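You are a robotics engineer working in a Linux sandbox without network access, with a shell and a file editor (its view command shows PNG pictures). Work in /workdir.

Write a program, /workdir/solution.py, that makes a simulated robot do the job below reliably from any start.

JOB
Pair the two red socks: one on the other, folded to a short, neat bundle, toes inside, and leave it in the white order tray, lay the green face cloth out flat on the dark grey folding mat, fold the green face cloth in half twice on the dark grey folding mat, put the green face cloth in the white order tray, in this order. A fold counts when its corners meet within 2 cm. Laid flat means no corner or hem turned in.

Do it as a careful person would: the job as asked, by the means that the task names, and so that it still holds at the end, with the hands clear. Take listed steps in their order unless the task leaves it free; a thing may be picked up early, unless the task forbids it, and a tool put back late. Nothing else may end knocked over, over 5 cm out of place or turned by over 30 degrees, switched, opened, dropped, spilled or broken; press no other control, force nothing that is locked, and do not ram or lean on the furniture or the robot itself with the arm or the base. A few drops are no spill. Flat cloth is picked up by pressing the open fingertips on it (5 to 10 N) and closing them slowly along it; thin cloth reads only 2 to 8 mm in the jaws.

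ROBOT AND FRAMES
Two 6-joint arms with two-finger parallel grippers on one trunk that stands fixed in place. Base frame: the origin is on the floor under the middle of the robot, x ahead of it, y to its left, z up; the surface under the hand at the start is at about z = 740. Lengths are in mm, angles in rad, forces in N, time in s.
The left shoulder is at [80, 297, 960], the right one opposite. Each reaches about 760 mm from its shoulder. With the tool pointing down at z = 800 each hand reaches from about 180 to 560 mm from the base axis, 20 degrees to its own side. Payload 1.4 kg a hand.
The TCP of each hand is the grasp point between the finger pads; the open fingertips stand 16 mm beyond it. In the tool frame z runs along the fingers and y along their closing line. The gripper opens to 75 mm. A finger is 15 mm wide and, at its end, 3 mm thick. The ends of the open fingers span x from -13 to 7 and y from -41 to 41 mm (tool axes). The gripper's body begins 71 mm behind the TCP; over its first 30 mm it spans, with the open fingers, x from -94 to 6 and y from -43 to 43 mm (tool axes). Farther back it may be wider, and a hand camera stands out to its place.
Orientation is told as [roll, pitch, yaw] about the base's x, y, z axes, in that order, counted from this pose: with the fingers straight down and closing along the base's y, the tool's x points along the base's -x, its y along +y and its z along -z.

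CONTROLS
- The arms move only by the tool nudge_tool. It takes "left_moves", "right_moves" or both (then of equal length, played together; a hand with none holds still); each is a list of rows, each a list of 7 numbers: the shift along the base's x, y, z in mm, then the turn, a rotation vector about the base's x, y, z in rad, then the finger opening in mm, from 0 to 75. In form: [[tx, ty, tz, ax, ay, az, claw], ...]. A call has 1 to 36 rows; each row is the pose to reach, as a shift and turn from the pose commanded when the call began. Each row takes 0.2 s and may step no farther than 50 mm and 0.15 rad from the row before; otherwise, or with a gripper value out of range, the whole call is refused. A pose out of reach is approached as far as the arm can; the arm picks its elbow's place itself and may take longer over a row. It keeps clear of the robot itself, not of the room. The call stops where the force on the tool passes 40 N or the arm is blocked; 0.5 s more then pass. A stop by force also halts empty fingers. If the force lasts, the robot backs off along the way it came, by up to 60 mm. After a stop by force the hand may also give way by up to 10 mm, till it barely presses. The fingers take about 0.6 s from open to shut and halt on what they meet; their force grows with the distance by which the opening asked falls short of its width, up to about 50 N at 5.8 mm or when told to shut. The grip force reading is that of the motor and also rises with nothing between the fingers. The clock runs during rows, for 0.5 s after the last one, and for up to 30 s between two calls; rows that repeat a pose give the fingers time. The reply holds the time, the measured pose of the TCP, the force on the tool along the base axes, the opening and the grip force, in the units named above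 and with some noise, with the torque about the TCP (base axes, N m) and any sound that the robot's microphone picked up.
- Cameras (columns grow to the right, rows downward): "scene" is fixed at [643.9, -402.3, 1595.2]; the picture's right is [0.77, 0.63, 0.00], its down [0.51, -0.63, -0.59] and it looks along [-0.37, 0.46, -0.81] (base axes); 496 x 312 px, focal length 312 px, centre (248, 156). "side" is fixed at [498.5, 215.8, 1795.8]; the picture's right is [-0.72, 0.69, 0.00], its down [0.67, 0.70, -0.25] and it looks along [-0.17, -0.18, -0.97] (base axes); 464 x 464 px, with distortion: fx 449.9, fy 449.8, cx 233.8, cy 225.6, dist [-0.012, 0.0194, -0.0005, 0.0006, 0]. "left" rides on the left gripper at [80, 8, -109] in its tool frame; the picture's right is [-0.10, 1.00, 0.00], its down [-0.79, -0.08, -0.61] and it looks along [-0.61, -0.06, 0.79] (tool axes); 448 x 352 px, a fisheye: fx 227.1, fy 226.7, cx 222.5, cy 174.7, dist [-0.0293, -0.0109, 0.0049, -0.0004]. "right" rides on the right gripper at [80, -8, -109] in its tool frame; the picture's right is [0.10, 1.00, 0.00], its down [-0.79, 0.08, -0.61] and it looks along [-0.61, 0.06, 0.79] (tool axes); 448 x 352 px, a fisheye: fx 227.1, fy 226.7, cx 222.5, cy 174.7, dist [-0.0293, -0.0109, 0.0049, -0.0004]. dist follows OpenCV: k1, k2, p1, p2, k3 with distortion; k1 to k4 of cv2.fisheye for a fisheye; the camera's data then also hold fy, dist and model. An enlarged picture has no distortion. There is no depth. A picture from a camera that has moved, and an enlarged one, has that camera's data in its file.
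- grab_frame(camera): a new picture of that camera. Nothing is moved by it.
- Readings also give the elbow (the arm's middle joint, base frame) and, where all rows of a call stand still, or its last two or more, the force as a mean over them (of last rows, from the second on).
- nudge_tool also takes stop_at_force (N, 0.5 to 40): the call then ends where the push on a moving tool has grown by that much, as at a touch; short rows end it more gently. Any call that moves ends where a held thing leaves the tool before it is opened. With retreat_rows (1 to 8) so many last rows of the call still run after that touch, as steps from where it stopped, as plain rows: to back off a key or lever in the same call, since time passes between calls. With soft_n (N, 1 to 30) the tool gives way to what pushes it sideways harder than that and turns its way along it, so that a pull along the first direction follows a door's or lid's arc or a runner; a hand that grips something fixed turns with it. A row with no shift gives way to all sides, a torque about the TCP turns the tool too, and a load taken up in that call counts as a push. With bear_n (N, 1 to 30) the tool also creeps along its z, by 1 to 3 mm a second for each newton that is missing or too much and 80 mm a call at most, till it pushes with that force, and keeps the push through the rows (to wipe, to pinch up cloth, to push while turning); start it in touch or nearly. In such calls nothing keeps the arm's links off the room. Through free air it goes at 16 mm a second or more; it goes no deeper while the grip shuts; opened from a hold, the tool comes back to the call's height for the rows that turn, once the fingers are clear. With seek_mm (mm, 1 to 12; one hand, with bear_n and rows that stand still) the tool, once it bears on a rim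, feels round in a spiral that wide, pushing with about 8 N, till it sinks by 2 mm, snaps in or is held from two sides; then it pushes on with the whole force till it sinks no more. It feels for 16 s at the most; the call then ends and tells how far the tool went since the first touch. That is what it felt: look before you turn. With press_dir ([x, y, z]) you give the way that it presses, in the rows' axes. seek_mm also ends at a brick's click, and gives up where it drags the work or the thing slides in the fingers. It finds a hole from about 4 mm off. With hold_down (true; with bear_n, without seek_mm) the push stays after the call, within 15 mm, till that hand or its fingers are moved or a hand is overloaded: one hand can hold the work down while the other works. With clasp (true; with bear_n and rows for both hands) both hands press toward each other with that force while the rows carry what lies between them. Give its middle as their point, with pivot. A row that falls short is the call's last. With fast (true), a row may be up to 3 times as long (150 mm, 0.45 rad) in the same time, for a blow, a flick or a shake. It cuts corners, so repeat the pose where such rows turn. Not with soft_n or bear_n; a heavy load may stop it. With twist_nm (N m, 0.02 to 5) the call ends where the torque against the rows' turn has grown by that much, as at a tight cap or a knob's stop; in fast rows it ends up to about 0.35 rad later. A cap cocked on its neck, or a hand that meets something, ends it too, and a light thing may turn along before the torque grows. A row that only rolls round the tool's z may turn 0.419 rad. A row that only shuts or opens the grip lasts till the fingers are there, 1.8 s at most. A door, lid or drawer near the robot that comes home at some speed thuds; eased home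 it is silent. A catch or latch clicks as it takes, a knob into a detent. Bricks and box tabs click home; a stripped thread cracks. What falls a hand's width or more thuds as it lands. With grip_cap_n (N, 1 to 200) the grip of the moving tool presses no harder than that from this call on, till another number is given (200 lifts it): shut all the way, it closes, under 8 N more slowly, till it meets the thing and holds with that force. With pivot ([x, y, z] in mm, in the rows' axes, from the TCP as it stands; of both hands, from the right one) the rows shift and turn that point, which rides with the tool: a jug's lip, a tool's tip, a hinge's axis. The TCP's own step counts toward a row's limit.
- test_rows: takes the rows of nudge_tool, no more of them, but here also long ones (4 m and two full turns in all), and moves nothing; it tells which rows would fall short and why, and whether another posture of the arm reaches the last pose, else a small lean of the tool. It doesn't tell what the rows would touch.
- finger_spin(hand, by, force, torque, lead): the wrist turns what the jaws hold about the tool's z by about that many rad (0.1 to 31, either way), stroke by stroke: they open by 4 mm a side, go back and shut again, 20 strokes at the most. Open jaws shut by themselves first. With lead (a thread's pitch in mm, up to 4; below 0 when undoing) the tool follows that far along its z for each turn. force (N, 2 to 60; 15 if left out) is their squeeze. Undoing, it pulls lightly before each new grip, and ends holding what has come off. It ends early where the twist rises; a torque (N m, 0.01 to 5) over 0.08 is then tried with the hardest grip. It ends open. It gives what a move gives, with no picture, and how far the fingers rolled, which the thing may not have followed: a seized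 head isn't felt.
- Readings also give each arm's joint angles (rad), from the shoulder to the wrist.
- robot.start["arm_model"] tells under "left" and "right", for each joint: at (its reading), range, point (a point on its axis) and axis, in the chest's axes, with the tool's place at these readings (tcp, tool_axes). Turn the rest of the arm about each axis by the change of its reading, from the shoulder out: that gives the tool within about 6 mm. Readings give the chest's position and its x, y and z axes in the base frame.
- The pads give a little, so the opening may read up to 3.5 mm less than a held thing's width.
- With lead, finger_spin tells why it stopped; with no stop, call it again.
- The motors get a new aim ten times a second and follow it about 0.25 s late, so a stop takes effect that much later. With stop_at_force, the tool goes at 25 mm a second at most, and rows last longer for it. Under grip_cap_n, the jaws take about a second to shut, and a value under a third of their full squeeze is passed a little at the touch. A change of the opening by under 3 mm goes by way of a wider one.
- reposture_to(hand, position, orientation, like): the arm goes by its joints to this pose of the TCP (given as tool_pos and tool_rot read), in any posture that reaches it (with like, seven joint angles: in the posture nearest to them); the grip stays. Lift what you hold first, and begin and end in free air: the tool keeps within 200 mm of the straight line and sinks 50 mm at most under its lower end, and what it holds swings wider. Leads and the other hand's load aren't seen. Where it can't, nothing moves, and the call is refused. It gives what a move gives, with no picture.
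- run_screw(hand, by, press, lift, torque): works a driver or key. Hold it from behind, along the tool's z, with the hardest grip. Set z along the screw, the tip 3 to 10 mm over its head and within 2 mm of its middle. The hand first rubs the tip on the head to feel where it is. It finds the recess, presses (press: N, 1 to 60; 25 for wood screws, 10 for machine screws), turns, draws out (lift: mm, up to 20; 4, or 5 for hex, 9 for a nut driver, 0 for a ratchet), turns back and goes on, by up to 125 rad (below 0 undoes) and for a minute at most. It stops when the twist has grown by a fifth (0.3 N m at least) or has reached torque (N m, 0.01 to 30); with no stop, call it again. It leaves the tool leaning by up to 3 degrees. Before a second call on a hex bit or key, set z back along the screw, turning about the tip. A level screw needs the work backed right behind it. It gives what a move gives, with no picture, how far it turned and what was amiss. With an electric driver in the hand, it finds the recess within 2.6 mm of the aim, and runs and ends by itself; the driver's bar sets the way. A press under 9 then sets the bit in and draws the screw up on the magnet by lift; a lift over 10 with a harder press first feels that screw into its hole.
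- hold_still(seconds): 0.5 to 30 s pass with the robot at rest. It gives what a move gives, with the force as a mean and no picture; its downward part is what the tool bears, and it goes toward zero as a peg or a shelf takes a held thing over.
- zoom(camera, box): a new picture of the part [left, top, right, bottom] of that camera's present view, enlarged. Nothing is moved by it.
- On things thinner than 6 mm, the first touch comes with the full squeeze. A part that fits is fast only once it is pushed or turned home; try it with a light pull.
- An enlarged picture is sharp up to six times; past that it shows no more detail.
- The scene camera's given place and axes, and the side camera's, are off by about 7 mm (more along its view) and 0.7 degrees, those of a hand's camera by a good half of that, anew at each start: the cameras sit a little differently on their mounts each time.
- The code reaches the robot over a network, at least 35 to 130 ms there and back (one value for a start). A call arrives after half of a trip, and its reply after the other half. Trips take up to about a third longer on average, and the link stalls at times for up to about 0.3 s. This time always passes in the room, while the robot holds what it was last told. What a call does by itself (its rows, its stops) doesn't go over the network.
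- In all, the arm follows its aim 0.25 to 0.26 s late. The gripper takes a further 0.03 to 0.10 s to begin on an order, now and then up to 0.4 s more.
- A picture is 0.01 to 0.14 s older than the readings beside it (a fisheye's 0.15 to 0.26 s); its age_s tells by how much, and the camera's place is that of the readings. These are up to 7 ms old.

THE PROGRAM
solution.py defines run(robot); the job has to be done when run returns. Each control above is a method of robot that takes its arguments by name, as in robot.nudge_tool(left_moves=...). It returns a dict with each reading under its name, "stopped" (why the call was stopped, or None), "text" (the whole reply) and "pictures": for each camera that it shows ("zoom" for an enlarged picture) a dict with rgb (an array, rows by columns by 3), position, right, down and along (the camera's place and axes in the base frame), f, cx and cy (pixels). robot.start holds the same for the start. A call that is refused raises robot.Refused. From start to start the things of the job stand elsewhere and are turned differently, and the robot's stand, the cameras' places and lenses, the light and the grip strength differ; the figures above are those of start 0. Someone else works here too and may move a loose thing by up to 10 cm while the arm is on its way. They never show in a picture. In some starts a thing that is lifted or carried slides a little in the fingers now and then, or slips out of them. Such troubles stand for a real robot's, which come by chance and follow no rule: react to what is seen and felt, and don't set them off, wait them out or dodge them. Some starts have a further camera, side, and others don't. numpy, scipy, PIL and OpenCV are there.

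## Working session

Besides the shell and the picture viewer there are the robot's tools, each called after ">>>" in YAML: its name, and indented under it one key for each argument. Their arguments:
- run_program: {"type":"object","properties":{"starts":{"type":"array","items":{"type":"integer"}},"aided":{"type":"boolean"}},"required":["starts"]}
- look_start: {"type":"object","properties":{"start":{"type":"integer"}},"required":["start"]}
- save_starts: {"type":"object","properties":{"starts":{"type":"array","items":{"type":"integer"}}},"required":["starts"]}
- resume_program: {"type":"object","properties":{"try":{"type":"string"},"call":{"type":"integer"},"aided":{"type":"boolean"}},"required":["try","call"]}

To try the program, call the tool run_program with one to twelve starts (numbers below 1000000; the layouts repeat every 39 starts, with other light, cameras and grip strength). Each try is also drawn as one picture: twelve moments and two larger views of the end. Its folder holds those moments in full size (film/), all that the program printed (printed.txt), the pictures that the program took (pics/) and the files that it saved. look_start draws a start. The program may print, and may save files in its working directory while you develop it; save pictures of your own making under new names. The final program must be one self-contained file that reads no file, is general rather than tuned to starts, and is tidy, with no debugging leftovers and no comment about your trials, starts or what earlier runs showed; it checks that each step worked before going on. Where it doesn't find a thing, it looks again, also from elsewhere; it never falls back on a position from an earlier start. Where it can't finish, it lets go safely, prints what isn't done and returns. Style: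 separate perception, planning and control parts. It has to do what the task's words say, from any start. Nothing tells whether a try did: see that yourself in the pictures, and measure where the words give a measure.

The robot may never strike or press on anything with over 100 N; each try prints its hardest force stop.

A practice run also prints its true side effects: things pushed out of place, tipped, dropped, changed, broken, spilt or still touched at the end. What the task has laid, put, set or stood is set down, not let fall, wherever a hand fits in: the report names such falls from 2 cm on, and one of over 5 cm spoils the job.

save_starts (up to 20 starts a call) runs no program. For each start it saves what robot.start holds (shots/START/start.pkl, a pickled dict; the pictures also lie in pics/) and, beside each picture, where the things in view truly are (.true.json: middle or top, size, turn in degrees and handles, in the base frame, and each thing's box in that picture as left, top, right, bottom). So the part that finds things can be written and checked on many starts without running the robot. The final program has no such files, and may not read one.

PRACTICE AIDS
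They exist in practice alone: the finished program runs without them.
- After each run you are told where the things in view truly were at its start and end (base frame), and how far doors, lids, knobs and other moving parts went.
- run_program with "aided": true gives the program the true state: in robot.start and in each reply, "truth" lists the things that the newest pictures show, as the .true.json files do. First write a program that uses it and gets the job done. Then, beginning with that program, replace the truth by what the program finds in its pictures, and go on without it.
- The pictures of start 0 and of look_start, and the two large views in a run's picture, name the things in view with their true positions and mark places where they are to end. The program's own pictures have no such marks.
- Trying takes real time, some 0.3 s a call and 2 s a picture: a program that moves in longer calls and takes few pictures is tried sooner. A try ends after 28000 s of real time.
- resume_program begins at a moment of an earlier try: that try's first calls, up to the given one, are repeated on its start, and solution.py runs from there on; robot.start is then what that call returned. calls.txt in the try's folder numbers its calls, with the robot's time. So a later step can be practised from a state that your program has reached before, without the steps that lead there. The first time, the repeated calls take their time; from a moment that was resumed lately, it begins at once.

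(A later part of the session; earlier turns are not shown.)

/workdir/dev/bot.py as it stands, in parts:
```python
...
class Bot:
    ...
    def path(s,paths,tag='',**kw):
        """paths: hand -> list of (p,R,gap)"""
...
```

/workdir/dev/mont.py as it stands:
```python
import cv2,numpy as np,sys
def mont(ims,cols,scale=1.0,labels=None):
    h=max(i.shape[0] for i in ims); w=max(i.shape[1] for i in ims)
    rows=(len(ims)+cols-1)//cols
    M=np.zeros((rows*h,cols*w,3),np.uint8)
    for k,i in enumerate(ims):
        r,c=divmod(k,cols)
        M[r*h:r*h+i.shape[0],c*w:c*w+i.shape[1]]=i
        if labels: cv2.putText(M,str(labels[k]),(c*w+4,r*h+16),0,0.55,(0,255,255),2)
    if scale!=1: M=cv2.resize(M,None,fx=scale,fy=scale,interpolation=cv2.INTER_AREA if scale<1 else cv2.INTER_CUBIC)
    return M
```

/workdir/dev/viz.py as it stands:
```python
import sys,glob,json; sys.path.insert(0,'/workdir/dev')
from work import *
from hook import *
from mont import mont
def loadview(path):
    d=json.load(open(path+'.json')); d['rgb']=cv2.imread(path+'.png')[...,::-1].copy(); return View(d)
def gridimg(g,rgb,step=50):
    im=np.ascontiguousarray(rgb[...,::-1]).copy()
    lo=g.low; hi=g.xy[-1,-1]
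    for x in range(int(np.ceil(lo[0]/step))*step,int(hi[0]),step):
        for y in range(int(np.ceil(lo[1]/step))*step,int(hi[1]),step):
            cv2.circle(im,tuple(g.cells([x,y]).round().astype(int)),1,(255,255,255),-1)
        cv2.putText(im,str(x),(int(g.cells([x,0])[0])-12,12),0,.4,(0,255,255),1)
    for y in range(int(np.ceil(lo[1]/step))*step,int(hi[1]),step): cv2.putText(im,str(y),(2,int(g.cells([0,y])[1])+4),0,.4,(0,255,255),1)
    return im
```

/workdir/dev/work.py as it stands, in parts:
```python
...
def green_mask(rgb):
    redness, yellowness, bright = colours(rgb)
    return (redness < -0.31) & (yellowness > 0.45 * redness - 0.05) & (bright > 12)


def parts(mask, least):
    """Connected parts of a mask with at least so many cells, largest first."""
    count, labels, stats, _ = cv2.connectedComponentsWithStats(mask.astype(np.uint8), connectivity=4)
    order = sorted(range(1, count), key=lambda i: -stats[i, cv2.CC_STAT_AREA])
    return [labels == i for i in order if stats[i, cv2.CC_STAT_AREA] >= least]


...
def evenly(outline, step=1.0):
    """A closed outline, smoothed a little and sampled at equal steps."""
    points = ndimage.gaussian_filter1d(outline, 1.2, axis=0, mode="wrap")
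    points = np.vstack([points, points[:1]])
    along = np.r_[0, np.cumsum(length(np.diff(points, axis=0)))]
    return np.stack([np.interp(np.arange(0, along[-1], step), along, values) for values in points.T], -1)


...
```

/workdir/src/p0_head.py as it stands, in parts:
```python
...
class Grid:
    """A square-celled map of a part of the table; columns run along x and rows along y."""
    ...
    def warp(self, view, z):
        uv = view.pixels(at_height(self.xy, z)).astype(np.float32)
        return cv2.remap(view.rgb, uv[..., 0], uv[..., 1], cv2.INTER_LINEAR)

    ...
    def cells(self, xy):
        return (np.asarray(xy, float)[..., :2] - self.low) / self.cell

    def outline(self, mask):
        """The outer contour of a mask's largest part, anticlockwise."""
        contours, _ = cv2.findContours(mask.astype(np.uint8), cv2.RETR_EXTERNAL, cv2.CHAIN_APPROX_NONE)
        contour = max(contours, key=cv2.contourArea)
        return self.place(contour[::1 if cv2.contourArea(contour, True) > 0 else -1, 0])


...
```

View /workdir/dev/m1.png

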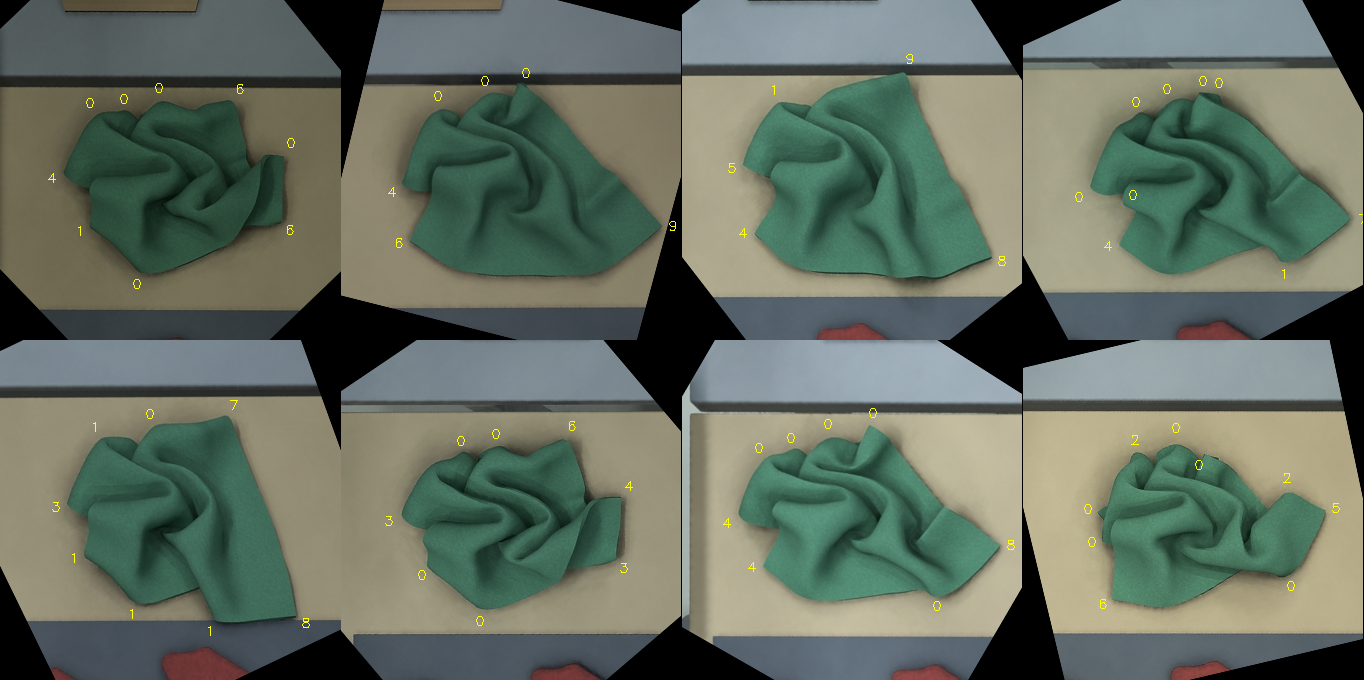

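>>> run_program:
  starts: [0,1,2,4,7,8,11,12]
  aided: true

```text
start 0: the program ran to its end; ended at 180 s after 117 calls; force stops 0; side effects: none; picture: runs/010_start0/film.png
truly, at the start (base frame, mm): white order tray top [390.0, 399.0, 745.0], turned 97.0 degrees; red sock middle [287.0, 130.0, 746.0]; red sock middle [437.0, 110.0, 746.0]; green face cloth middle [373.0, -164.0, 760.0]; dark grey folding mat top [350.0, 130.0, 742.0], turned 90.0 degrees; white order tray middle [390.0, 399.0, 761.0], turned -83.0 degrees; brown folding box lid flap middle [330.0, -357.0, 741.0], turned to 0.0 degrees (shut 90.0, open 0.0)
truly, at the end (base frame, mm): white order tray top [390.0, 399.0, 745.0], turned 97.0 degrees; red sock middle [335.0, 549.0, 751.0]; red sock middle [423.0, 566.0, 756.0]; green face cloth middle [370.0, 133.0, 745.0]; dark grey folding mat top [350.0, 130.0, 742.0], turned 90.0 degrees; brown folding box lid middle [330.0, -450.0, 741.0], turned to 0.0 degrees (shut 90.0, open 0.0); brown folding box left lid wing middle [228.0, -447.0, 741.0], turned to 0.0 degrees (shut 90.0, open 0.0); brown folding box back wall middle [330.0, -548.0, 741.0], turned to -0.0 degrees (shut 90.0, open 0.0); white order tray middle [390.0, 399.0, 761.0], turned -83.0 degrees; brown folding box left back ear middle [217.0, -549.0, 741.0], turned to 0.0 degrees (shut 90.0, open 0.0); brown folding box lid flap middle [330.0, -357.0, 741.0], turned to 0.0 degrees (shut 90.0, open 0.0); brown folding box right lid wing middle [432.0, -447.0, 741.0], turned to 0.0 degrees (shut 90.0, open 0.0); brown folding box right back ear middle [443.0, -549.0, 741.0], turned to 0.0 degrees (shut 90.0, open 0.0); brown folding box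 middle [330.0, -652.0, 741.0], turned 0.0 degrees; brown folding box left side middle [217.0, -652.0, 741.0], turned to -0.0 degrees (shut 90.0, open 0.0); brown folding box right side middle [443.0, -652.0, 741.0], turned to -0.0 degrees (shut 90.0, open 0.0)
truly, parts that move: brown folding box lid flap turns from 90 (shut) to 0 (open) degrees: 0 at the start, 0 to 0 on the way, 0 at the end; brown folding box lid turns from 90 (shut) to 0 (open) degrees: 0 at the start, 0 to 0 on the way, 0 at the end; brown folding box left lid wing turns from 90 (shut) to 0 (open) degrees: 0 at the start, 0 to 0 on the way, 0 at the end; brown folding box back wall turns from 90 (shut) to 0 (open) degrees: -0 at the start, -0 to -0 on the way, -0 at the end; brown folding box left back ear turns from 90 (shut) to 0 (open) degrees: 0 at the start, 0 to 0 on the way, 0 at the end; brown folding box right lid wing turns from 90 (shut) to 0 (open) degrees: 0 at the start, 0 to 0 on the way, 0 at the end; brown folding box right back ear turns from 90 (shut) to 0 (open) degrees: 0 at the start, 0 to 0 on the way, 0 at the end; brown folding box left side turns from 90 (shut) to 0 (open) degrees: -0 at the start, -0 to -0 on the way, -0 at the end

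start 1: the program ran to its end; ended at 187 s after 115 calls; force stops 0; side effects: order tray was pushed out of place; picture: runs/010_start1/film.png
truly, at the start (base frame, mm): white order tray top [500.0, 215.0, 744.0], turned 90.0 degrees; red sock middle [437.0, -70.0, 746.0]; red sock middle [587.0, -90.0, 746.0]; green face cloth middle [549.0, -364.0, 757.0]; dark grey folding mat top [500.0, -70.0, 742.0], turned 90.0 degrees; white order tray middle [500.0, 215.0, 760.0], turned -90.0 degrees; brown folding box lid flap middle [480.0, -557.0, 741.0], turned to 0.0 degrees (shut 90.0, open 0.0)
truly, at the end (base frame, mm): white order tray top [310.0, 155.0, 745.0], turned 113.0 degrees; red sock middle [313.0, 371.0, 749.0]; red sock middle [419.0, -177.0, 746.0]; green face cloth middle [460.0, -75.0, 749.0]; dark grey folding mat top [500.0, -70.0, 742.0], turned 90.0 degrees; brown folding box left lid wing middle [378.0, -647.0, 741.0], turned to 0.0 degrees (shut 90.0, open 0.0); brown folding box lid flap middle [480.0, -557.0, 741.0], turned to 0.0 degrees (shut 90.0, open 0.0); brown folding box lid middle [480.0, -650.0, 741.0], turned to 0.0 degrees (shut 90.0, open 0.0); brown folding box left back ear middle [367.0, -749.0, 741.0], turned to 0.0 degrees (shut 90.0, open 0.0); blue t-shirt middle [554.0, 620.0, 742.0]; white order tray middle [310.0, 155.0, 761.0], turned -67.0 degrees; brown folding box back wall middle [480.0, -748.0, 741.0], turned to -0.0 degrees (shut 90.0, open 0.0); brown folding box right lid wing middle [582.0, -647.0, 741.0], turned to 0.0 degrees (shut 90.0, open 0.0)
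truly, parts that move: brown folding box lid flap turns from 90 (shut) to 0 (open) degrees: 0 at the start, 0 to 0 on the way, 0 at the end; brown folding box left lid wing turns from 90 (shut) to 0 (open) degrees: 0 at the start, 0 to 0 on the way, 0 at the end; brown folding box lid turns from 90 (shut) to 0 (open) degrees: 0 at the start, 0 to 0 on the way, 0 at the end; brown folding box left back ear turns from 90 (shut) to 0 (open) degrees: 0 at the start, 0 to 0 on the way, 0 at the end; brown folding box back wall turns from 90 (shut) to 0 (open) degrees: -0 at the start, -0 to -0 on the way, -0 at the end; brown folding box right lid wing turns from 90 (shut) to 0 (open) degrees: 0 at the start, 0 to 0 on the way, 0 at the end

start 2: the program ran to its end; ended at 193 s after 117 calls; force stops 0; side effects: none; picture: runs/010_start2/film.png
truly, at the start (base frame, mm): white order tray top [450.0, 265.0, 744.0], turned 90.0 degrees; red sock middle [387.0, -20.0, 746.0]; red sock middle [537.0, -40.0, 746.0]; green face cloth middle [414.0, -303.0, 760.0]; dark grey folding mat top [450.0, -20.0, 742.0], turned 90.0 degrees; white order tray middle [450.0, 265.0, 760.0], turned -90.0 degrees; brown folding box lid flap middle [430.0, -507.0, 741.0], turned to 0.0 degrees (shut 90.0, open 0.0)
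truly, at the end (base frame, mm): white order tray top [450.0, 265.0, 744.0], turned 90.0 degrees; red sock middle [338.0, 408.0, 750.0]; red sock middle [402.0, 427.0, 755.0]; green face cloth middle [443.0, -28.0, 745.0]; dark grey folding mat top [450.0, -20.0, 742.0], turned 90.0 degrees; brown folding box left lid wing middle [328.0, -597.0, 741.0], turned to 0.0 degrees (shut 90.0, open 0.0); brown folding box lid flap middle [430.0, -507.0, 741.0], turned to 0.0 degrees (shut 90.0, open 0.0); brown folding box lid middle [430.0, -600.0, 741.0], turned to 0.0 degrees (shut 90.0, open 0.0); brown folding box left back ear middle [317.0, -699.0, 741.0], turned to 0.0 degrees (shut 90.0, open 0.0); white order tray middle [450.0, 265.0, 760.0], turned -90.0 degrees; brown folding box back wall middle [430.0, -698.0, 741.0], turned to -0.0 degrees (shut 90.0, open 0.0); brown folding box right lid wing middle [532.0, -597.0, 741.0], turned to 0.0 degrees (shut 90.0, open 0.0); blue t-shirt middle [504.0, 670.0, 742.0]; brown folding box left side middle [317.0, -802.0, 741.0], turned to -0.0 degrees (shut 90.0, open 0.0); brown folding box right back ear middle [543.0, -699.0, 741.0], turned to 0.0 degrees (shut 90.0, open 0.0); brown folding box middle [430.0, -802.0, 741.0], turned 0.0 degrees
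truly, parts that move: brown folding box lid flap turns from 90 (shut) to 0 (open) degrees: 0 at the start, 0 to 0 on the way, 0 at the end; brown folding box left lid wing turns from 90 (shut) to 0 (open) degrees: 0 at the start, 0 to 0 on the way, 0 at the end; brown folding box lid turns from 90 (shut) to 0 (open) degrees: 0 at the start, 0 to 0 on the way, 0 at the end; brown folding box left back ear turns from 90 (shut) to 0 (open) degrees: 0 at the start, 0 to 0 on the way, 0 at the end; brown folding box back wall turns from 90 (shut) to 0 (open) degrees: -0 at the start, -0 to -0 on the way, -0 at the end; brown folding box right lid wing turns from 90 (shut) to 0 (open) degrees: 0 at the start, 0 to 0 on the way, 0 at the end; brown folding box left side turns from 90 (shut) to 0 (open) degrees: -0 at the start, -0 to -0 on the way, -0 at the end; brown folding box right back ear turns from 90 (shut) to 0 (open) degrees: 0 at the start, 0 to 0 on the way, 0 at the end

start 4: the program ran to its end; ended at 190 s after 115 calls; force stops 0; side effects: none; picture: runs/010_start4/film.png
truly, at the start (base frame, mm): white order tray top [654.0, 323.0, 745.0], turned 85.0 degrees; red sock middle [337.0, 80.0, 746.0]; red sock middle [487.0, 60.0, 746.0]; green face cloth middle [345.0, -206.0, 758.0]; dark grey folding mat top [400.0, 80.0, 742.0], turned 90.0 degrees; brown folding box lid flap middle [380.0, -407.0, 741.0], turned to 0.0 degrees (shut 90.0, open 0.0); white order tray middle [654.0, 323.0, 761.0], turned -95.0 degrees; brown folding box left lid wing middle [278.0, -497.0, 741.0], turned to 0.0 degrees (shut 90.0, open 0.0)
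truly, at the end (base frame, mm): white order tray top [654.0, 323.0, 745.0], turned 85.0 degrees; red sock middle [344.0, 504.0, 749.0]; red sock middle [422.0, 486.0, 756.0]; green face cloth middle [389.0, 103.0, 750.0]; dark grey folding mat top [400.0, 80.0, 742.0], turned 90.0 degrees; brown folding box left lid wing middle [278.0, -497.0, 741.0], turned to 0.0 degrees (shut 90.0, open 0.0); brown folding box lid middle [380.0, -500.0, 741.0], turned to 0.0 degrees (shut 90.0, open 0.0); brown folding box lid flap middle [380.0, -407.0, 741.0], turned to 0.0 degrees (shut 90.0, open 0.0); brown folding box left back ear middle [267.0, -599.0, 741.0], turned to 0.0 degrees (shut 90.0, open 0.0); brown folding box back wall middle [380.0, -598.0, 741.0], turned to -0.0 degrees (shut 90.0, open 0.0); brown folding box right lid wing middle [482.0, -497.0, 741.0], turned to 0.0 degrees (shut 90.0, open 0.0); brown folding box left side middle [267.0, -702.0, 741.0], turned to -0.0 degrees (shut 90.0, open 0.0); brown folding box right back ear middle [493.0, -599.0, 741.0], turned to 0.0 degrees (shut 90.0, open 0.0); brown folding box middle [380.0, -702.0, 741.0], turned 0.0 degrees; brown folding box right side middle [493.0, -702.0, 741.0], turned to -0.0 degrees (shut 90.0, open 0.0); brown folding box left front ear middle [267.0, -804.0, 741.0], turned to -0.0 degrees (shut 90.0, open 0.0)
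truly, parts that move: brown folding box lid flap turns from 90 (shut) to 0 (open) degrees: 0 at the start, 0 to 0 on the way, 0 at the end; brown folding box left lid wing turns from 90 (shut) to 0 (open) degrees: 0 at the start, 0 to 0 on the way, 0 at the end; brown folding box lid turns from 90 (shut) to 0 (open) degrees: 0 at the start, 0 to 0 on the way, 0 at the end; brown folding box left back ear turns from 90 (shut) to 0 (open) degrees: 0 at the start, 0 to 0 on the way, 0 at the end; brown folding box back wall turns from 90 (shut) to 0 (open) degrees: -0 at the start, -0 to -0 on the way, -0 at the end; brown folding box right lid wing turns from 90 (shut) to 0 (open) degrees: 0 at the start, 0 to 0 on the way, 0 at the end; brown folding box right back ear turns from 90 (shut) to 0 (open) degrees: 0 at the start, 0 to 0 on the way, 0 at the end; brown folding box left side turns from 90 (shut) to 0 (open) degrees: -0 at the start, -0 to -0 on the way, -0 at the end

start 7: the program ran to its end; ended at 212 s after 115 calls; force stops 0; side effects: none; picture: runs/010_start7/film.png
truly, at the start (base frame, mm): white order tray top [350.0, 365.0, 744.0], turned 90.0 degrees; red sock middle [287.0, 80.0, 746.0]; red sock middle [437.0, 60.0, 746.0]; green face cloth middle [331.0, -201.0, 759.0]; dark grey folding mat top [350.0, 80.0, 742.0], turned 90.0 degrees; white order tray middle [350.0, 365.0, 760.0], turned -90.0 degrees; brown folding box lid flap middle [330.0, -407.0, 741.0], turned to 0.0 degrees (shut 90.0, open 0.0)
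truly, at the end (base frame, mm): white order tray top [350.0, 365.0, 744.0], turned 90.0 degrees; red sock middle [342.0, 508.0, 750.0]; red sock middle [421.0, 505.0, 761.0]; green face cloth middle [375.0, 84.0, 748.0]; dark grey folding mat top [350.0, 80.0, 742.0], turned 90.0 degrees; brown folding box lid middle [330.0, -500.0, 741.0], turned to 0.0 degrees (shut 90.0, open 0.0); brown folding box lid flap middle [330.0, -407.0, 741.0], turned to 0.0 degrees (shut 90.0, open 0.0); white order tray middle [350.0, 365.0, 760.0], turned -90.0 degrees; brown folding box left lid wing middle [228.0, -497.0, 741.0], turned to 0.0 degrees (shut 90.0, open 0.0); brown folding box back wall middle [330.0, -598.0, 741.0], turned to -0.0 degrees (shut 90.0, open 0.0); brown folding box right lid wing middle [432.0, -497.0, 741.0], turned to 0.0 degrees (shut 90.0, open 0.0); brown folding box left back ear middle [217.0, -599.0, 741.0], turned to 0.0 degrees (shut 90.0, open 0.0); brown folding box right back ear middle [443.0, -599.0, 741.0], turned to 0.0 degrees (shut 90.0, open 0.0); brown folding box middle [330.0, -702.0, 741.0], turned 0.0 degrees; brown folding box left side middle [217.0, -702.0, 741.0], turned to -0.0 degrees (shut 90.0, open 0.0); brown folding box right side middle [443.0, -702.0, 741.0], turned to -0.0 degrees (shut 90.0, open 0.0)
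truly, parts that move: brown folding box lid flap turns from 90 (shut) to 0 (open) degrees: 0 at the start, 0 to 0 on the way, 0 at the end; brown folding box lid turns from 90 (shut) to 0 (open) degrees: 0 at the start, 0 to 0 on the way, 0 at the end; brown folding box left lid wing turns from 90 (shut) to 0 (open) degrees: 0 at the start, 0 to 0 on the way, 0 at the end; brown folding box back wall turns from 90 (shut) to 0 (open) degrees: -0 at the start, -0 to -0 on the way, -0 at the end; brown folding box right lid wing turns from 90 (shut) to 0 (open) degrees: 0 at the start, 0 to 0 on the way, 0 at the end; brown folding box left back ear turns from 90 (shut) to 0 (open) degrees: 0 at the start, 0 to 0 on the way, 0 at the end; brown folding box right back ear turns from 90 (shut) to 0 (open) degrees: 0 at the start, 0 to 0 on the way, 0 at the end; brown folding box left side turns from 90 (shut) to 0 (open) degrees: -0 at the start, -0 to -0 on the way, -0 at the end

start 8: the program ran to its end; ended at 192 s after 114 calls; force stops 0; side effects: none; picture: runs/010_start8/film.png
truly, at the start (base frame, mm): white order tray top [500.0, 265.0, 744.0], turned 90.0 degrees; red sock middle [437.0, -20.0, 746.0]; red sock middle [587.0, -40.0, 746.0]; green face cloth middle [505.0, -295.0, 759.0]; dark grey folding mat top [500.0, -20.0, 742.0], turned 90.0 degrees; white order tray middle [500.0, 265.0, 760.0], turned -90.0 degrees
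truly, at the end (base frame, mm): white order tray top [500.0, 265.0, 744.0], turned 90.0 degrees; red sock middle [320.0, 406.0, 747.0]; red sock middle [582.0, -48.0, 747.0]; green face cloth middle [470.0, 56.0, 754.0]; dark grey folding mat top [500.0, -20.0, 742.0], turned 90.0 degrees; brown folding box left lid wing middle [378.0, -597.0, 741.0], turned to 0.0 degrees (shut 90.0, open 0.0); brown folding box lid flap middle [480.0, -507.0, 741.0], turned to 0.0 degrees (shut 90.0, open 0.0); brown folding box lid middle [480.0, -600.0, 741.0], turned to 0.0 degrees (shut 90.0, open 0.0); brown folding box left back ear middle [367.0, -699.0, 741.0], turned to 0.0 degrees (shut 90.0, open 0.0); white order tray middle [500.0, 265.0, 760.0], turned -90.0 degrees; brown folding box back wall middle [480.0, -698.0, 741.0], turned to -0.0 degrees (shut 90.0, open 0.0); brown folding box right lid wing middle [582.0, -597.0, 741.0], turned to 0.0 degrees (shut 90.0, open 0.0); blue t-shirt middle [554.0, 670.0, 742.0]; brown folding box left side middle [367.0, -802.0, 741.0], turned to -0.0 degrees (shut 90.0, open 0.0)
truly, parts that move: brown folding box left lid wing turns from 90 (shut) to 0 (open) degrees: 0 at the start, 0 to 0 on the way, 0 at the end; brown folding box lid flap turns from 90 (shut) to 0 (open) degrees: 0 at the start, 0 to 0 on the way, 0 at the end; brown folding box lid turns from 90 (shut) to 0 (open) degrees: 0 at the start, 0 to 0 on the way, 0 at the end; brown folding box left back ear turns from 90 (shut) to 0 (open) degrees: 0 at the start, 0 to 0 on the way, 0 at the end; brown folding box back wall turns from 90 (shut) to 0 (open) degrees: -0 at the start, -0 to -0 on the way, -0 at the end; brown folding box right lid wing turns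 from 90 (shut) to 0 (open) degrees: 0 at the start, 0 to 0 on the way, 0 at the end; brown folding box left side turns from 90 (shut) to 0 (open) degrees: -0 at the start, -0 to -0 on the way, -0 at the end

start 11: the program ran to its end; ended at 193 s after 116 calls; force stops 0; side effects: none; picture: runs/010_start11/film.png
truly, at the start (base frame, mm): white order tray top [559.0, 441.0, 744.0], turned -89.0 degrees; red sock middle [387.0, 130.0, 746.0]; red sock middle [537.0, 110.0, 746.0]; green face cloth middle [458.0, -149.0, 759.0]; dark grey folding mat top [450.0, 130.0, 742.0], turned 90.0 degrees; white order tray middle [559.0, 441.0, 760.0], turned 91.0 degrees; brown folding box lid flap middle [430.0, -357.0, 741.0], turned to 0.0 degrees (shut 90.0, open 0.0)
truly, at the end (base frame, mm): white order tray top [559.0, 441.0, 744.0], turned -89.0 degrees; red sock middle [327.0, 559.0, 749.0]; red sock middle [397.0, 580.0, 759.0]; green face cloth middle [435.0, 135.0, 746.0]; dark grey folding mat top [450.0, 130.0, 742.0], turned 90.0 degrees; brown folding box left lid wing middle [328.0, -447.0, 741.0], turned to 0.0 degrees (shut 90.0, open 0.0); brown folding box left back ear middle [317.0, -549.0, 741.0], turned to 0.0 degrees (shut 90.0, open 0.0); brown folding box lid middle [430.0, -450.0, 741.0], turned to 0.0 degrees (shut 90.0, open 0.0); brown folding box back wall middle [430.0, -548.0, 741.0], turned to -0.0 degrees (shut 90.0, open 0.0); brown folding box left side middle [317.0, -652.0, 741.0], turned to -0.0 degrees (shut 90.0, open 0.0); brown folding box lid flap middle [430.0, -357.0, 741.0], turned to 0.0 degrees (shut 90.0, open 0.0); brown folding box middle [430.0, -652.0, 741.0], turned 0.0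 degrees; brown folding box right lid wing middle [532.0, -447.0, 741.0], turned to 0.0 degrees (shut 90.0, open 0.0); white order tray middle [559.0, 441.0, 760.0], turned 91.0 degrees; brown folding box right back ear middle [543.0, -549.0, 741.0], turned to 0.0 degrees (shut 90.0, open 0.0); brown folding box left front ear middle [317.0, -754.0, 741.0], turned to -0.0 degrees (shut 90.0, open 0.0)
truly, parts that move: brown folding box lid flap turns from 90 (shut) to 0 (open) degrees: 0 at the start, 0 to 0 on the way, 0 at the end; brown folding box left lid wing turns from 90 (shut) to 0 (open) degrees: 0 at the start, 0 to 0 on the way, 0 at the end; brown folding box left back ear turns from 90 (shut) to 0 (open) degrees: 0 at the start, 0 to 0 on the way, 0 at the end; brown folding box lid turns from 90 (shut) to 0 (open) degrees: 0 at the start, 0 to 0 on the way, 0 at the end; brown folding box back wall turns from 90 (shut) to 0 (open) degrees: -0 at the start, -0 to -0 on the way, -0 at the end; brown folding box left side turns from 90 (shut) to 0 (open) degrees: -0 at the start, -0 to -0 on the way, -0 at the end; brown folding box right lid wing turns from 90 (shut) to 0 (open) degrees: 0 at the start, 0 to 0 on the way, 0 at the end; brown folding box right back ear turns from 90 (shut) to 0 (open) degrees: 0 at the start, 0 to 0 on the way, 0 at the end

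start 12: the program ran to its end; ended at 201 s after 115 calls; force stops 0; side effects: none; picture: runs/010_start12/film.png
truly, at the start (base frame, mm): white order tray top [500.0, 415.0, 744.0], turned 90.0 degrees; red sock middle [437.0, 130.0, 746.0]; red sock middle [587.0, 110.0, 746.0]; green face cloth middle [494.0, -138.0, 759.0]; dark grey folding mat top [500.0, 130.0, 742.0], turned 90.0 degrees; white order tray middle [500.0, 415.0, 760.0], turned -90.0 degrees
truly, at the end (base frame, mm): white order tray top [500.0, 415.0, 744.0], turned 90.0 degrees; red sock middle [325.0, 560.0, 752.0]; red sock middle [405.0, 575.0, 758.0]; green face cloth middle [439.0, 116.0, 746.0]; dark grey folding mat top [500.0, 130.0, 742.0], turned 90.0 degrees; brown folding box left lid wing middle [378.0, -447.0, 741.0], turned to 0.0 degrees (shut 90.0, open 0.0); brown folding box left back ear middle [367.0, -549.0, 741.0], turned to 0.0 degrees (shut 90.0, open 0.0); brown folding box lid middle [480.0, -450.0, 741.0], turned to 0.0 degrees (shut 90.0, open 0.0); brown folding box left side middle [367.0, -652.0, 741.0], turned to -0.0 degrees (shut 90.0, open 0.0); brown folding box back wall middle [480.0, -548.0, 741.0], turned to -0.0 degrees (shut 90.0, open 0.0); white order tray middle [500.0, 415.0, 760.0], turned -90.0 degrees; brown folding box lid flap middle [480.0, -357.0, 741.0], turned to 0.0 degrees (shut 90.0, open 0.0); brown folding box middle [480.0, -652.0, 741.0], turned 0.0 degrees; brown folding box right lid wing middle [582.0, -447.0, 741.0], turned to 0.0 degrees (shut 90.0, open 0.0); brown folding box left front ear middle [367.0, -754.0, 741.0], turned to -0.0 degrees (shut 90.0, open 0.0); brown folding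 box right back ear middle [593.0, -549.0, 741.0], turned to 0.0 degrees (shut 90.0, open 0.0)
truly, parts that move: brown folding box left lid wing turns from 90 (shut) to 0 (open) degrees: 0 at the start, 0 to 0 on the way, 0 at the end; brown folding box left back ear turns from 90 (shut) to 0 (open) degrees: 0 at the start, 0 to 0 on the way, 0 at the end; brown folding box lid turns from 90 (shut) to 0 (open) degrees: 0 at the start, 0 to 0 on the way, 0 at the end; brown folding box left side turns from 90 (shut) to 0 (open) degrees: -0 at the start, -0 to -0 on the way, -0 at the end; brown folding box back wall turns from 90 (shut) to 0 (open) degrees: -0 at the start, -0 to -0 on the way, -0 at the end; brown folding box lid flap turns from 90 (shut) to 0 (open) degrees: 0 at the start, 0 to 0 on the way, 0 at the end; brown folding box right lid wing turns from 90 (shut) to 0 (open) degrees: 0 at the start, 0 to 0 on the way, 0 at the end; brown folding box left front ear turns from 90 (shut) to 0 (open) degrees: -0 at the start, -0 to -0 on the way, -0 at the end
```

```bash
cd /workdir; cat > dev/rows.py <<'E'
"""one row per start: rows.py RUN pattern [cell size]"""
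import sys,glob,os,re; sys.path.insert(0,'/workdir/dev')
from mont import *
run,pat=sys.argv[1:3]; cell=int(sys.argv[3]) if len(sys.argv)>3 else 220; only=sys.argv[4].split(',') if len(sys.argv)>4 else None
R=[]
for d in sorted(glob.glob(f'/workdir/runs/{run}_start*'),key=lambda d:int(d.split('start')[-1])):
    if only and d.split('start')[-1] not in only: continue
    fs=sorted(f for p in pat.split(',') for f in glob.glob(d+'/'+p)); row=[]
    for f in fs:
        im=cv2.imread(f); s=cell/max(im.shape[:2]); im=cv2.resize(im,None,fx=s,fy=s,interpolation=cv2.INTER_AREA if s<1 else cv2.INTER_CUBIC)
        c=np.zeros((cell,cell,3),np.uint8); c[:im.shape[0],:im.shape[1]]=im[:cell,:cell]
        cv2.putText(c,d.split('start')[-1]+' '+os.path.basename(f)[1:-4][:18],(2,11),0,.4,(0,255,255),1); row.append(c)
    if row: R.append(np.hstack(row))
W=max(r.shape[1] for r in R); k=max(1,int(np.sqrt(len(R)*cell/W*1.2)))
cv2.imwrite('/workdir/dev/m1.png',mont(R,k))
E
python3 dev/rows.py 010 "s*heap.png,s*it.png" 200; for s in 0 1 2 4 7 8 11 12; do echo "== $s"; grep -E "STOP|!" runs/010_start$s/log.txt | cut -c1-250 | head -4; grep stretch runs/010_start$s/log.txt | sed 's/np.float64//g; s/[(),]//g' | cut -c1-150; done; tail -1 runs/010_start0/log.txt
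```

```text
== 0
stretch [130 5.8 142 14.9]
stretch [129 3.9 141 13.3]
stretch [130 6.2 142 15.9]
stretch [131 6.7 143 15.9]
== 1
#21 [44|99] nudge  L31 [584.   17.2 840.2] Fz=0.9 g=69.7/0 !left hand out of reach, : row 22 (row 22: joint 6 at its end (1 is at the shoulder); short by 18.0 mm and 0.105 rad)
#53 [96|234] nudge  L16 [360.1 -10.7 761.5] Fz=1.1 g=4.0/16 R16 [ 372.6 -132.7  772.3] Fz=1.5 g=3.2/52 !right hand out of reach,: row 12 (row 12: the arm would meet the other arm; short by 5.0 mm and 0.017 rad)
stretch [73 8.8 85 18.9]
stretch [121 6.6 133 15.9]
stretch [127 7.0 139 16.5]
== 2
#80 [141|332] nudge  L17 [552.4 106.5 870.3] Fz=-2.5 g=35.9/0 R17 [306.4  97.1 866.2] Fz=-0.9 g=35.6/0 !left hand out of reach, : row 15 (row 15: the arm would meet the other arm; short by 4.0 mm and 0.0 rad)
stretch [113 2.9 125 9.4]
stretch [124 2.6 136 9.9]
stretch [127 7.0 139 15.5]
stretch [124 3.7 136 12.7]
== 4
#68 [116|259] nudge  L16 [280.7 -30.4 775.2] Fz=0.4 g=0.2/39 R16 [538.2 -34.1 782.7] Fz=1.5 g=2.9/5 STOP stopped in row 4 (left hand): the held thing left the tool; the commanded pose is now the 
#109 [186|443] nudge  L2 [327.3 164.4 756.3] Fz=0.5 g=35.9/0 R2 [321.9  -9.8 748.3] Fz=7.8 g=36.1/0 !left hand out of reach, : ow 1 (row 1: the arm can't take that pose from this posture; short by 0.0 mm and 0.07 rad)
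stretch [124 4.1 136 8.5 148 18.6]
stretch [115 9.0]
stretch [96 5.4 108 13.9]
== 7
#86 [158|357] nudge  L17 [503.9 -25.2 773.6] Fz=0.5 g=0.1/0 R17 [251.8 -27.9 771.8] Fz=0.1 g=3.0/13 STOP stopped in row 4 (left hand): the held thing left the tool; the commanded pose is now the 
stretch [101 4.1 113 12.3]
stretch [130 4.6 142 13.4]
stretch [110 5.6 122 15.1]
== 8
#67 [114|252] nudge  L15 [ 321.2 -102.5  776.8] Fz=1.7 g=0.0/40 R15 [ 558.4 -127.3  770.2] Fz=0.3 g=3.8/10 STOP stopped in row 4 (left hand): the held thing left the tool; the commanded pose is now the 
#104 [179|442] nudge  L11 [326.8 117.5 777.8] Fz=0.2 g=4.5/53 R11 [466.4 -50.9 767.7] Fz=-0.1 g=0.1/2 STOP stopped in row 4 (right hand): the held thing left the tool; the commanded pose is now the
stretch [88 8.1 100 17.3]
stretch [134 5.1 146 6.2 158 12.1]
== 11
#87 [155|335] nudge  L9 [551.4 252.5 780.5] Fz=0.7 g=0.1/0 R9 [560.9  14.9 784.9] Fz=1.4 g=2.6/24 STOP stopped in row 4 (left hand): the held thing left the tool; the commanded pose is now the 
stretch [120 1.2 132 10.6]
stretch [129 5.8 141 15.4]
stretch [125 5.6 137 14.9]
== 12
#34 [66|148] nudge  R27 [431.2 224.7 793.6] Fz=1.5 g=2.7/55 !right hand out of reach,: row 23 (row 23: joint 6 at its end (1 is at the shoulder); short by 5.0 mm and 0.07 rad)
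#61 [108|238] nudge  L20 [495.9 311.1 869.3] Fz=0.5 g=35.8/0 R20 [271.9 153.8 855.2] Fz=-0.9 g=41.5/0 STOP stopped in row 18 (left hand): the arm was blocked (arm near the other arm); the commanded !left hand out of reach, : row 18 (row 18: the arm w
#67 [116|258] nudge  L28 [516.3 292.8 798.4] Fz=-1.3 g=4.0/39 R28 [280.2 245.2 776. ] Fz=-3.1 g=3.3/34 !right hand out of reach,: row 2 (row 2: the arm would meet the other arm; short by 25.0 mm and 0.0 rad)
#68 [124|278] nudge  L36 [ 566.1  263.6 1068.5] Fz=-0.5 g=4.1/38 R36 [ 538.5   27.  1081.2] Fz=-3.9 g=2.1/55 !right hand out of reach,: row 33 (row 33: joint 6 at its end (1 is at the shoulder); short by 3.0 mm and 0.105 rad)
stretch [126 7.6 138 17.0]
stretch [133 13.6]
stretch [131 1.5 143 9.4]
stretch [135 10.5]
#112 [180|407] nudge  L14 [297.5 467.  990.1] Fz=-3.6 g=74.5/0 R14 [ 298.5 -470.2  989.1] Fz=-3.4 g=75.1/0
```

View /workdir/dev/m1.png

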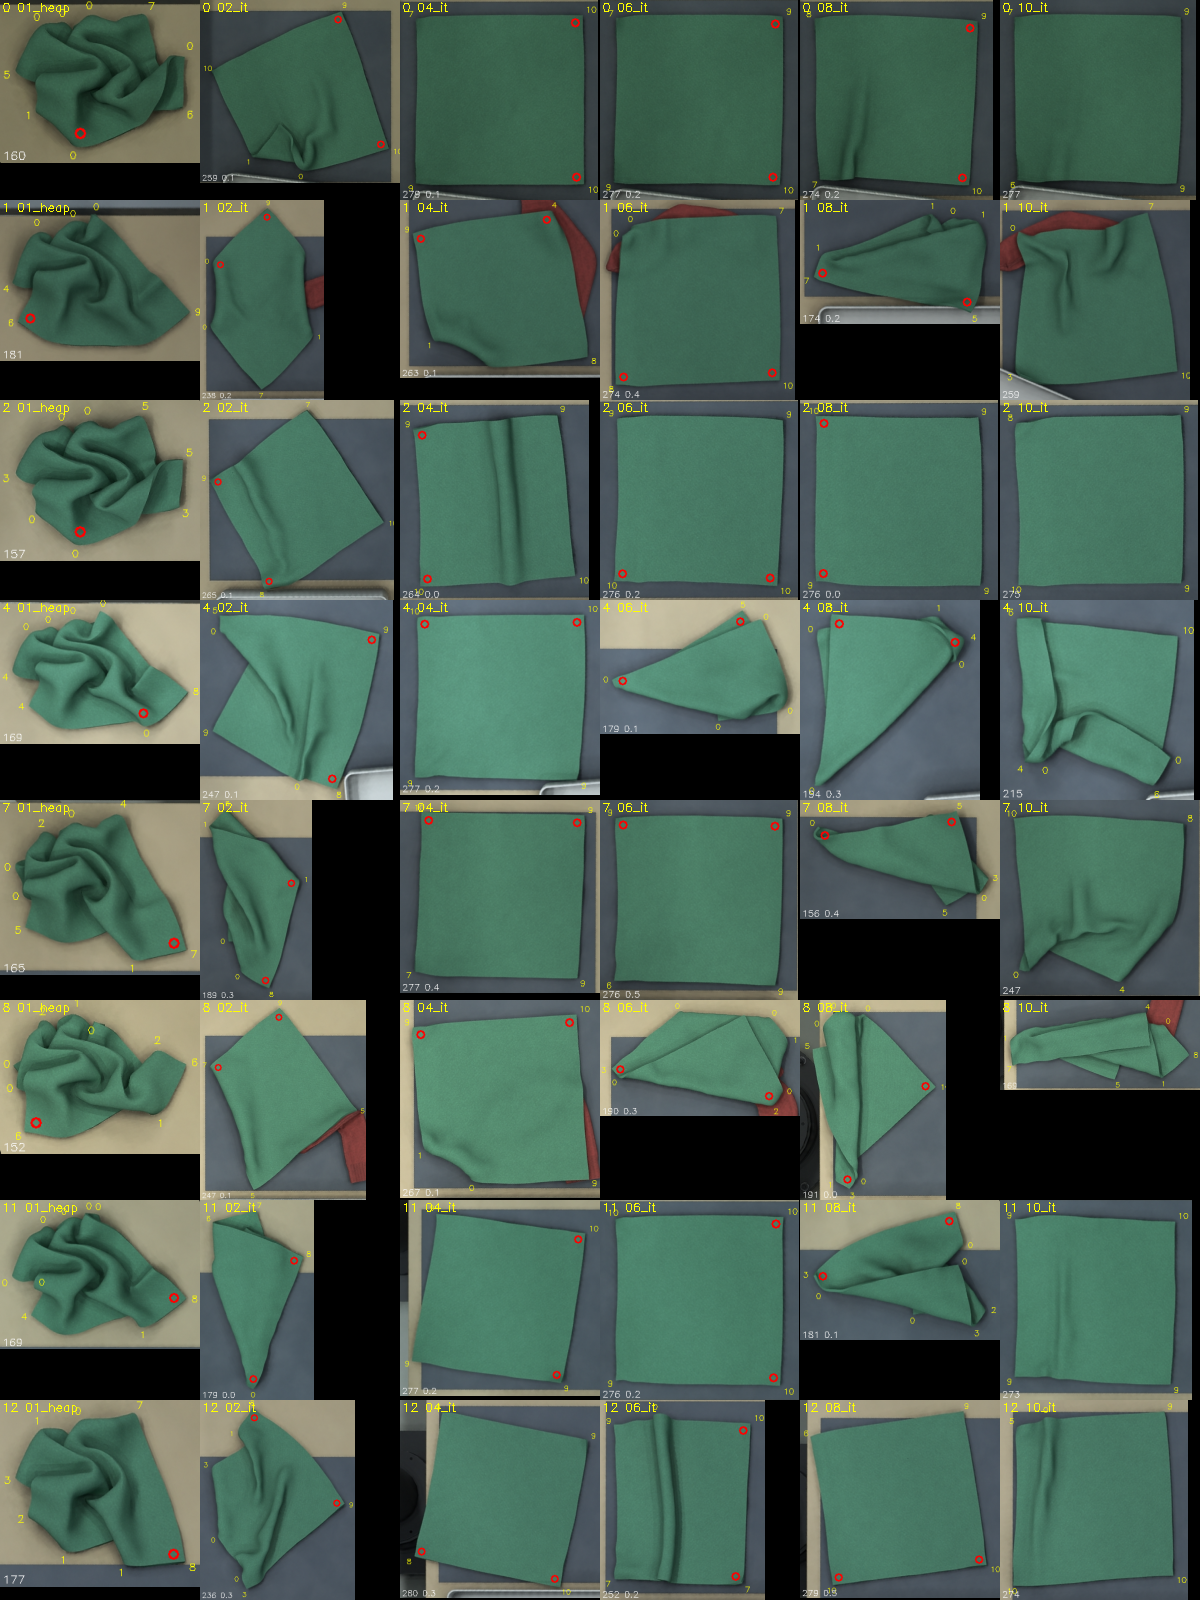

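```bash
cd /workdir && cat > dev/pinches.py <<'E'
import sys,glob,re
for d in sorted(glob.glob(f'/workdir/runs/{sys.argv[1]}_start*'),key=lambda d:int(d.split('start')[-1])):
    L=[l for l in open(d+'/log.txt') if l[0]=='#']
    for i,l in enumerate(L):
        for h in 'LR':
            P=lambda l:(lambda m:m and ([float(v) for v in m[2].split()],float(m[3]),float(m[4]),int(m[1])))(re.search(h+r'(\d+) \[([^\]]*)\] Fz=(\S+) g=([\d.]+)',l))
            a=P(l)
            if a and a[3]==7 and a[2]<15 and a[0][2]<765 and P(L[i-1]) and P(L[i-1])[2]>25 and i+2<len(L):
                s=[P(x) for x in L[i-2:i+3]]
                if all(s) and (len(sys.argv)>2 or s[4][2]<1.5): print(d.split('start')[-1],l.split()[0],h,[round(v) for v in a[0][:2]],'z',[x[0][2] for x in s[:4]],'F',[x[1] for x in s[:4]],'gap',[x[2] for x in s[2:]],'FAIL' if s[4][2]<1 else '')
E
python3 dev/pinches.py 010; echo; python3 dev/pinches.py 010 all | awk 'NR%4==0' | cut -c1-150; python3 dev/rows.py 010 "s*hang*.png" 230 0,2,12,7
```

```text
1 #65 L [327, -133] z [746.5, 743.8, 743.6, 745.7] F [2.4, 9.2, 10.1, 4.2] gap [5.5, 2.3, 1.0] 
1 #84 R [326, 56] z [746.4, 744.9, 745.0, 746.6] F [4.5, 10.7, 10.9, 4.8] gap [0.3, 0.3, 0.3] FAIL
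4 #66 L [283, -39] z [746.0, 744.4, 744.4, 746.2] F [4.0, 9.7, 10.3, 4.2] gap [4.9, 0.2, 0.2] FAIL
7 #84 L [505, -27] z [744.7, 742.1, 742.0, 744.6] F [4.1, 10.8, 11.1, 4.9] gap [0.9, 0.4, 0.1] FAIL
8 #65 L [318, -112] z [746.8, 745.0, 745.1, 746.5] F [3.7, 8.4, 9.6, 5.0] gap [3.1, 2.9, 0.0] FAIL
8 #102 R [472, -46] z [745.5, 742.4, 742.5, 743.7] F [2.1, 8.2, 9.7, 3.8] gap [0.1, 0.1, 0.1] FAIL
11 #85 L [547, 254] z [744.5, 741.9, 741.6, 742.8] F [2.3, 8.3, 10.4, 4.9] gap [0.7, 0.6, 0.1] FAIL

0 #65 L [493, 256] z [745.6, 741.9, 742.1, 743.2] F [2.1, 9.2, 9.4, 4.3] gap [3.7, 3.7, 3.7] 
0 #103 L [476, 265] z [744.6, 742.2, 742.1, 742.7] F [3.0, 8.5, 10.3, 4.7] gap [3.9, 3.9, 3.8] 
1 #46 R [431, -269] z [745.4, 741.0, 741.6, 742.0] F [2.3, 5.4, 7.4, 3.0] gap [3.9, 3.9, 3.7] 
1 #84 R [326, 56] z [746.4, 744.9, 745.0, 746.6] F [4.5, 10.7, 10.9, 4.8] gap [0.3, 0.3, 0.3] FAIL
2 #46 L [377, 140] z [745.1, 742.1, 741.7, 742.9] F [3.6, 7.4, 8.3, 2.7] gap [5.0, 4.9, 2.6] 
2 #84 L [550, 102] z [746.7, 740.4, 740.4, 742.5] F [1.1, 8.5, 9.9, 4.0] gap [2.4, 2.4, 2.0] 
4 #32 R [427, -145] z [747.2, 744.3, 743.5, 744.5] F [2.3, 9.0, 8.6, 3.7] gap [5.0, 4.9, 3.0] 
4 #66 R [532, -33] z [747.2, 745.0, 744.8, 746.6] F [3.9, 9.8, 11.6, 5.7] gap [3.4, 3.7, 2.9] 
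4 #101 R [351, -37] z [747.6, 745.9, 746.1, 747.2] F [5.0, 13.3, 10.1, 5.7] gap [2.6, 2.6, 1.9] 
7 #65 L [263, -72] z [746.4, 744.2, 743.9, 745.5] F [3.5, 9.1, 9.8, 4.3] gap [4.1, 3.9, 3.6] 
7 #101 L [282, -50] z [746.3, 743.1, 743.0, 744.3] F [2.7, 8.4, 9.7, 5.8] gap [7.2, 7.2, 6.3] 
8 #46 R [459, -216] z [745.5, 738.8, 739.0, 739.9] F [2.7, 7.2, 6.8, 3.1] gap [5.1, 5.1, 5.1] 
8 #82 R [596, -67] z [752.0, 746.2, 745.9, 747.8] F [2.9, 10.7, 10.0, 4.1] gap [9.5, 9.5, 8.1] 
11 #47 L [370, 168] z [743.8, 740.4, 740.2, 740.5] F [2.2, 8.6, 8.7, 4.4] gap [3.2, 3.2, 3.2] 
11 #85 L [547, 254] z [744.5, 741.9, 741.6, 742.8] F [2.3, 8.3, 10.4, 4.9] gap [0.7, 0.6, 0.1] FAIL
12 #32 R [614, -46] z [741.4, 738.1, 738.6, 741.5] F [3.3, 9.7, 9.6, 2.5] gap [3.8, 3.3, 2.7] 
12 #65 R [278, 246] z [752.0, 747.7, 748.2, 750.2] F [2.3, 10.8, 10.3, 4.8] gap [3.8, 3.8, 3.3] 
12 #102 R [349, 259] z [753.7, 749.5, 749.6, 752.0] F [2.1, 10.1, 10.5, 2.4] gap [3.6, 3.6, 3.6] 
```

View /workdir/dev/m1.png

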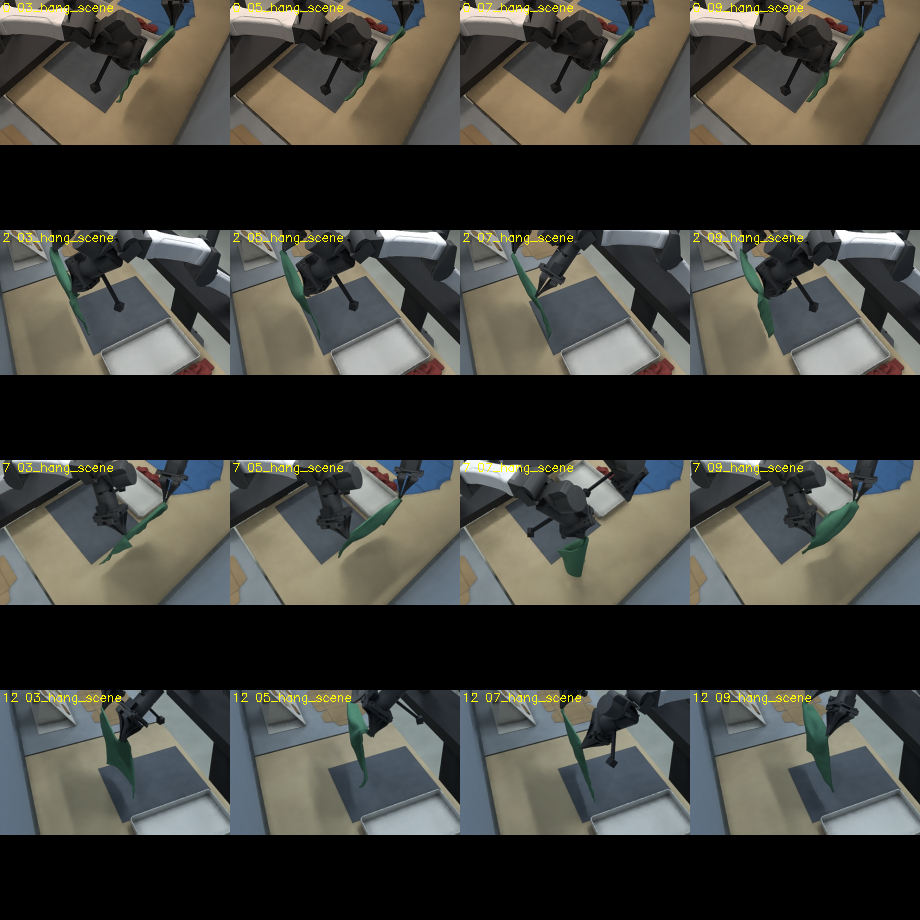

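```bash
cd /workdir && cat > /tmp/t5.py <<'E'
import sys; sys.path.insert(0,'/workdir/dev')
from viz import *
import pickle
ims=[]
for s,k in ((0,2),(4,2),(12,2),(8,6),(11,1),(2,4)):
    V,lo,hi,tips=pickle.load(open(f'/workdir/runs/010_start{s}/look{k:02d}.pkl','rb'))
    c=(lo+hi)/2; g=Grid(c-200,c+200,1.6)
    ref=evenly(g.outline(parts(green_mask(g.warp(V['side'],745)),200)[0]))
    for cam in ('side','scene','left','right'):
        im=g.warp(V[cam],745)[...,::-1].copy() if cam in V else np.zeros(g.xy.shape[:2]+(3,),np.uint8)
        if cam!='side': cv2.polylines(im,[g.cells(ref).round().astype(np.int32)],True,(0,255,255),1)
        ims.append(im)
cv2.imwrite('/workdir/dev/m1.png',mont(ims,8,.8))
E
python3 /tmp/t5.py
```

```text
(no output)
```

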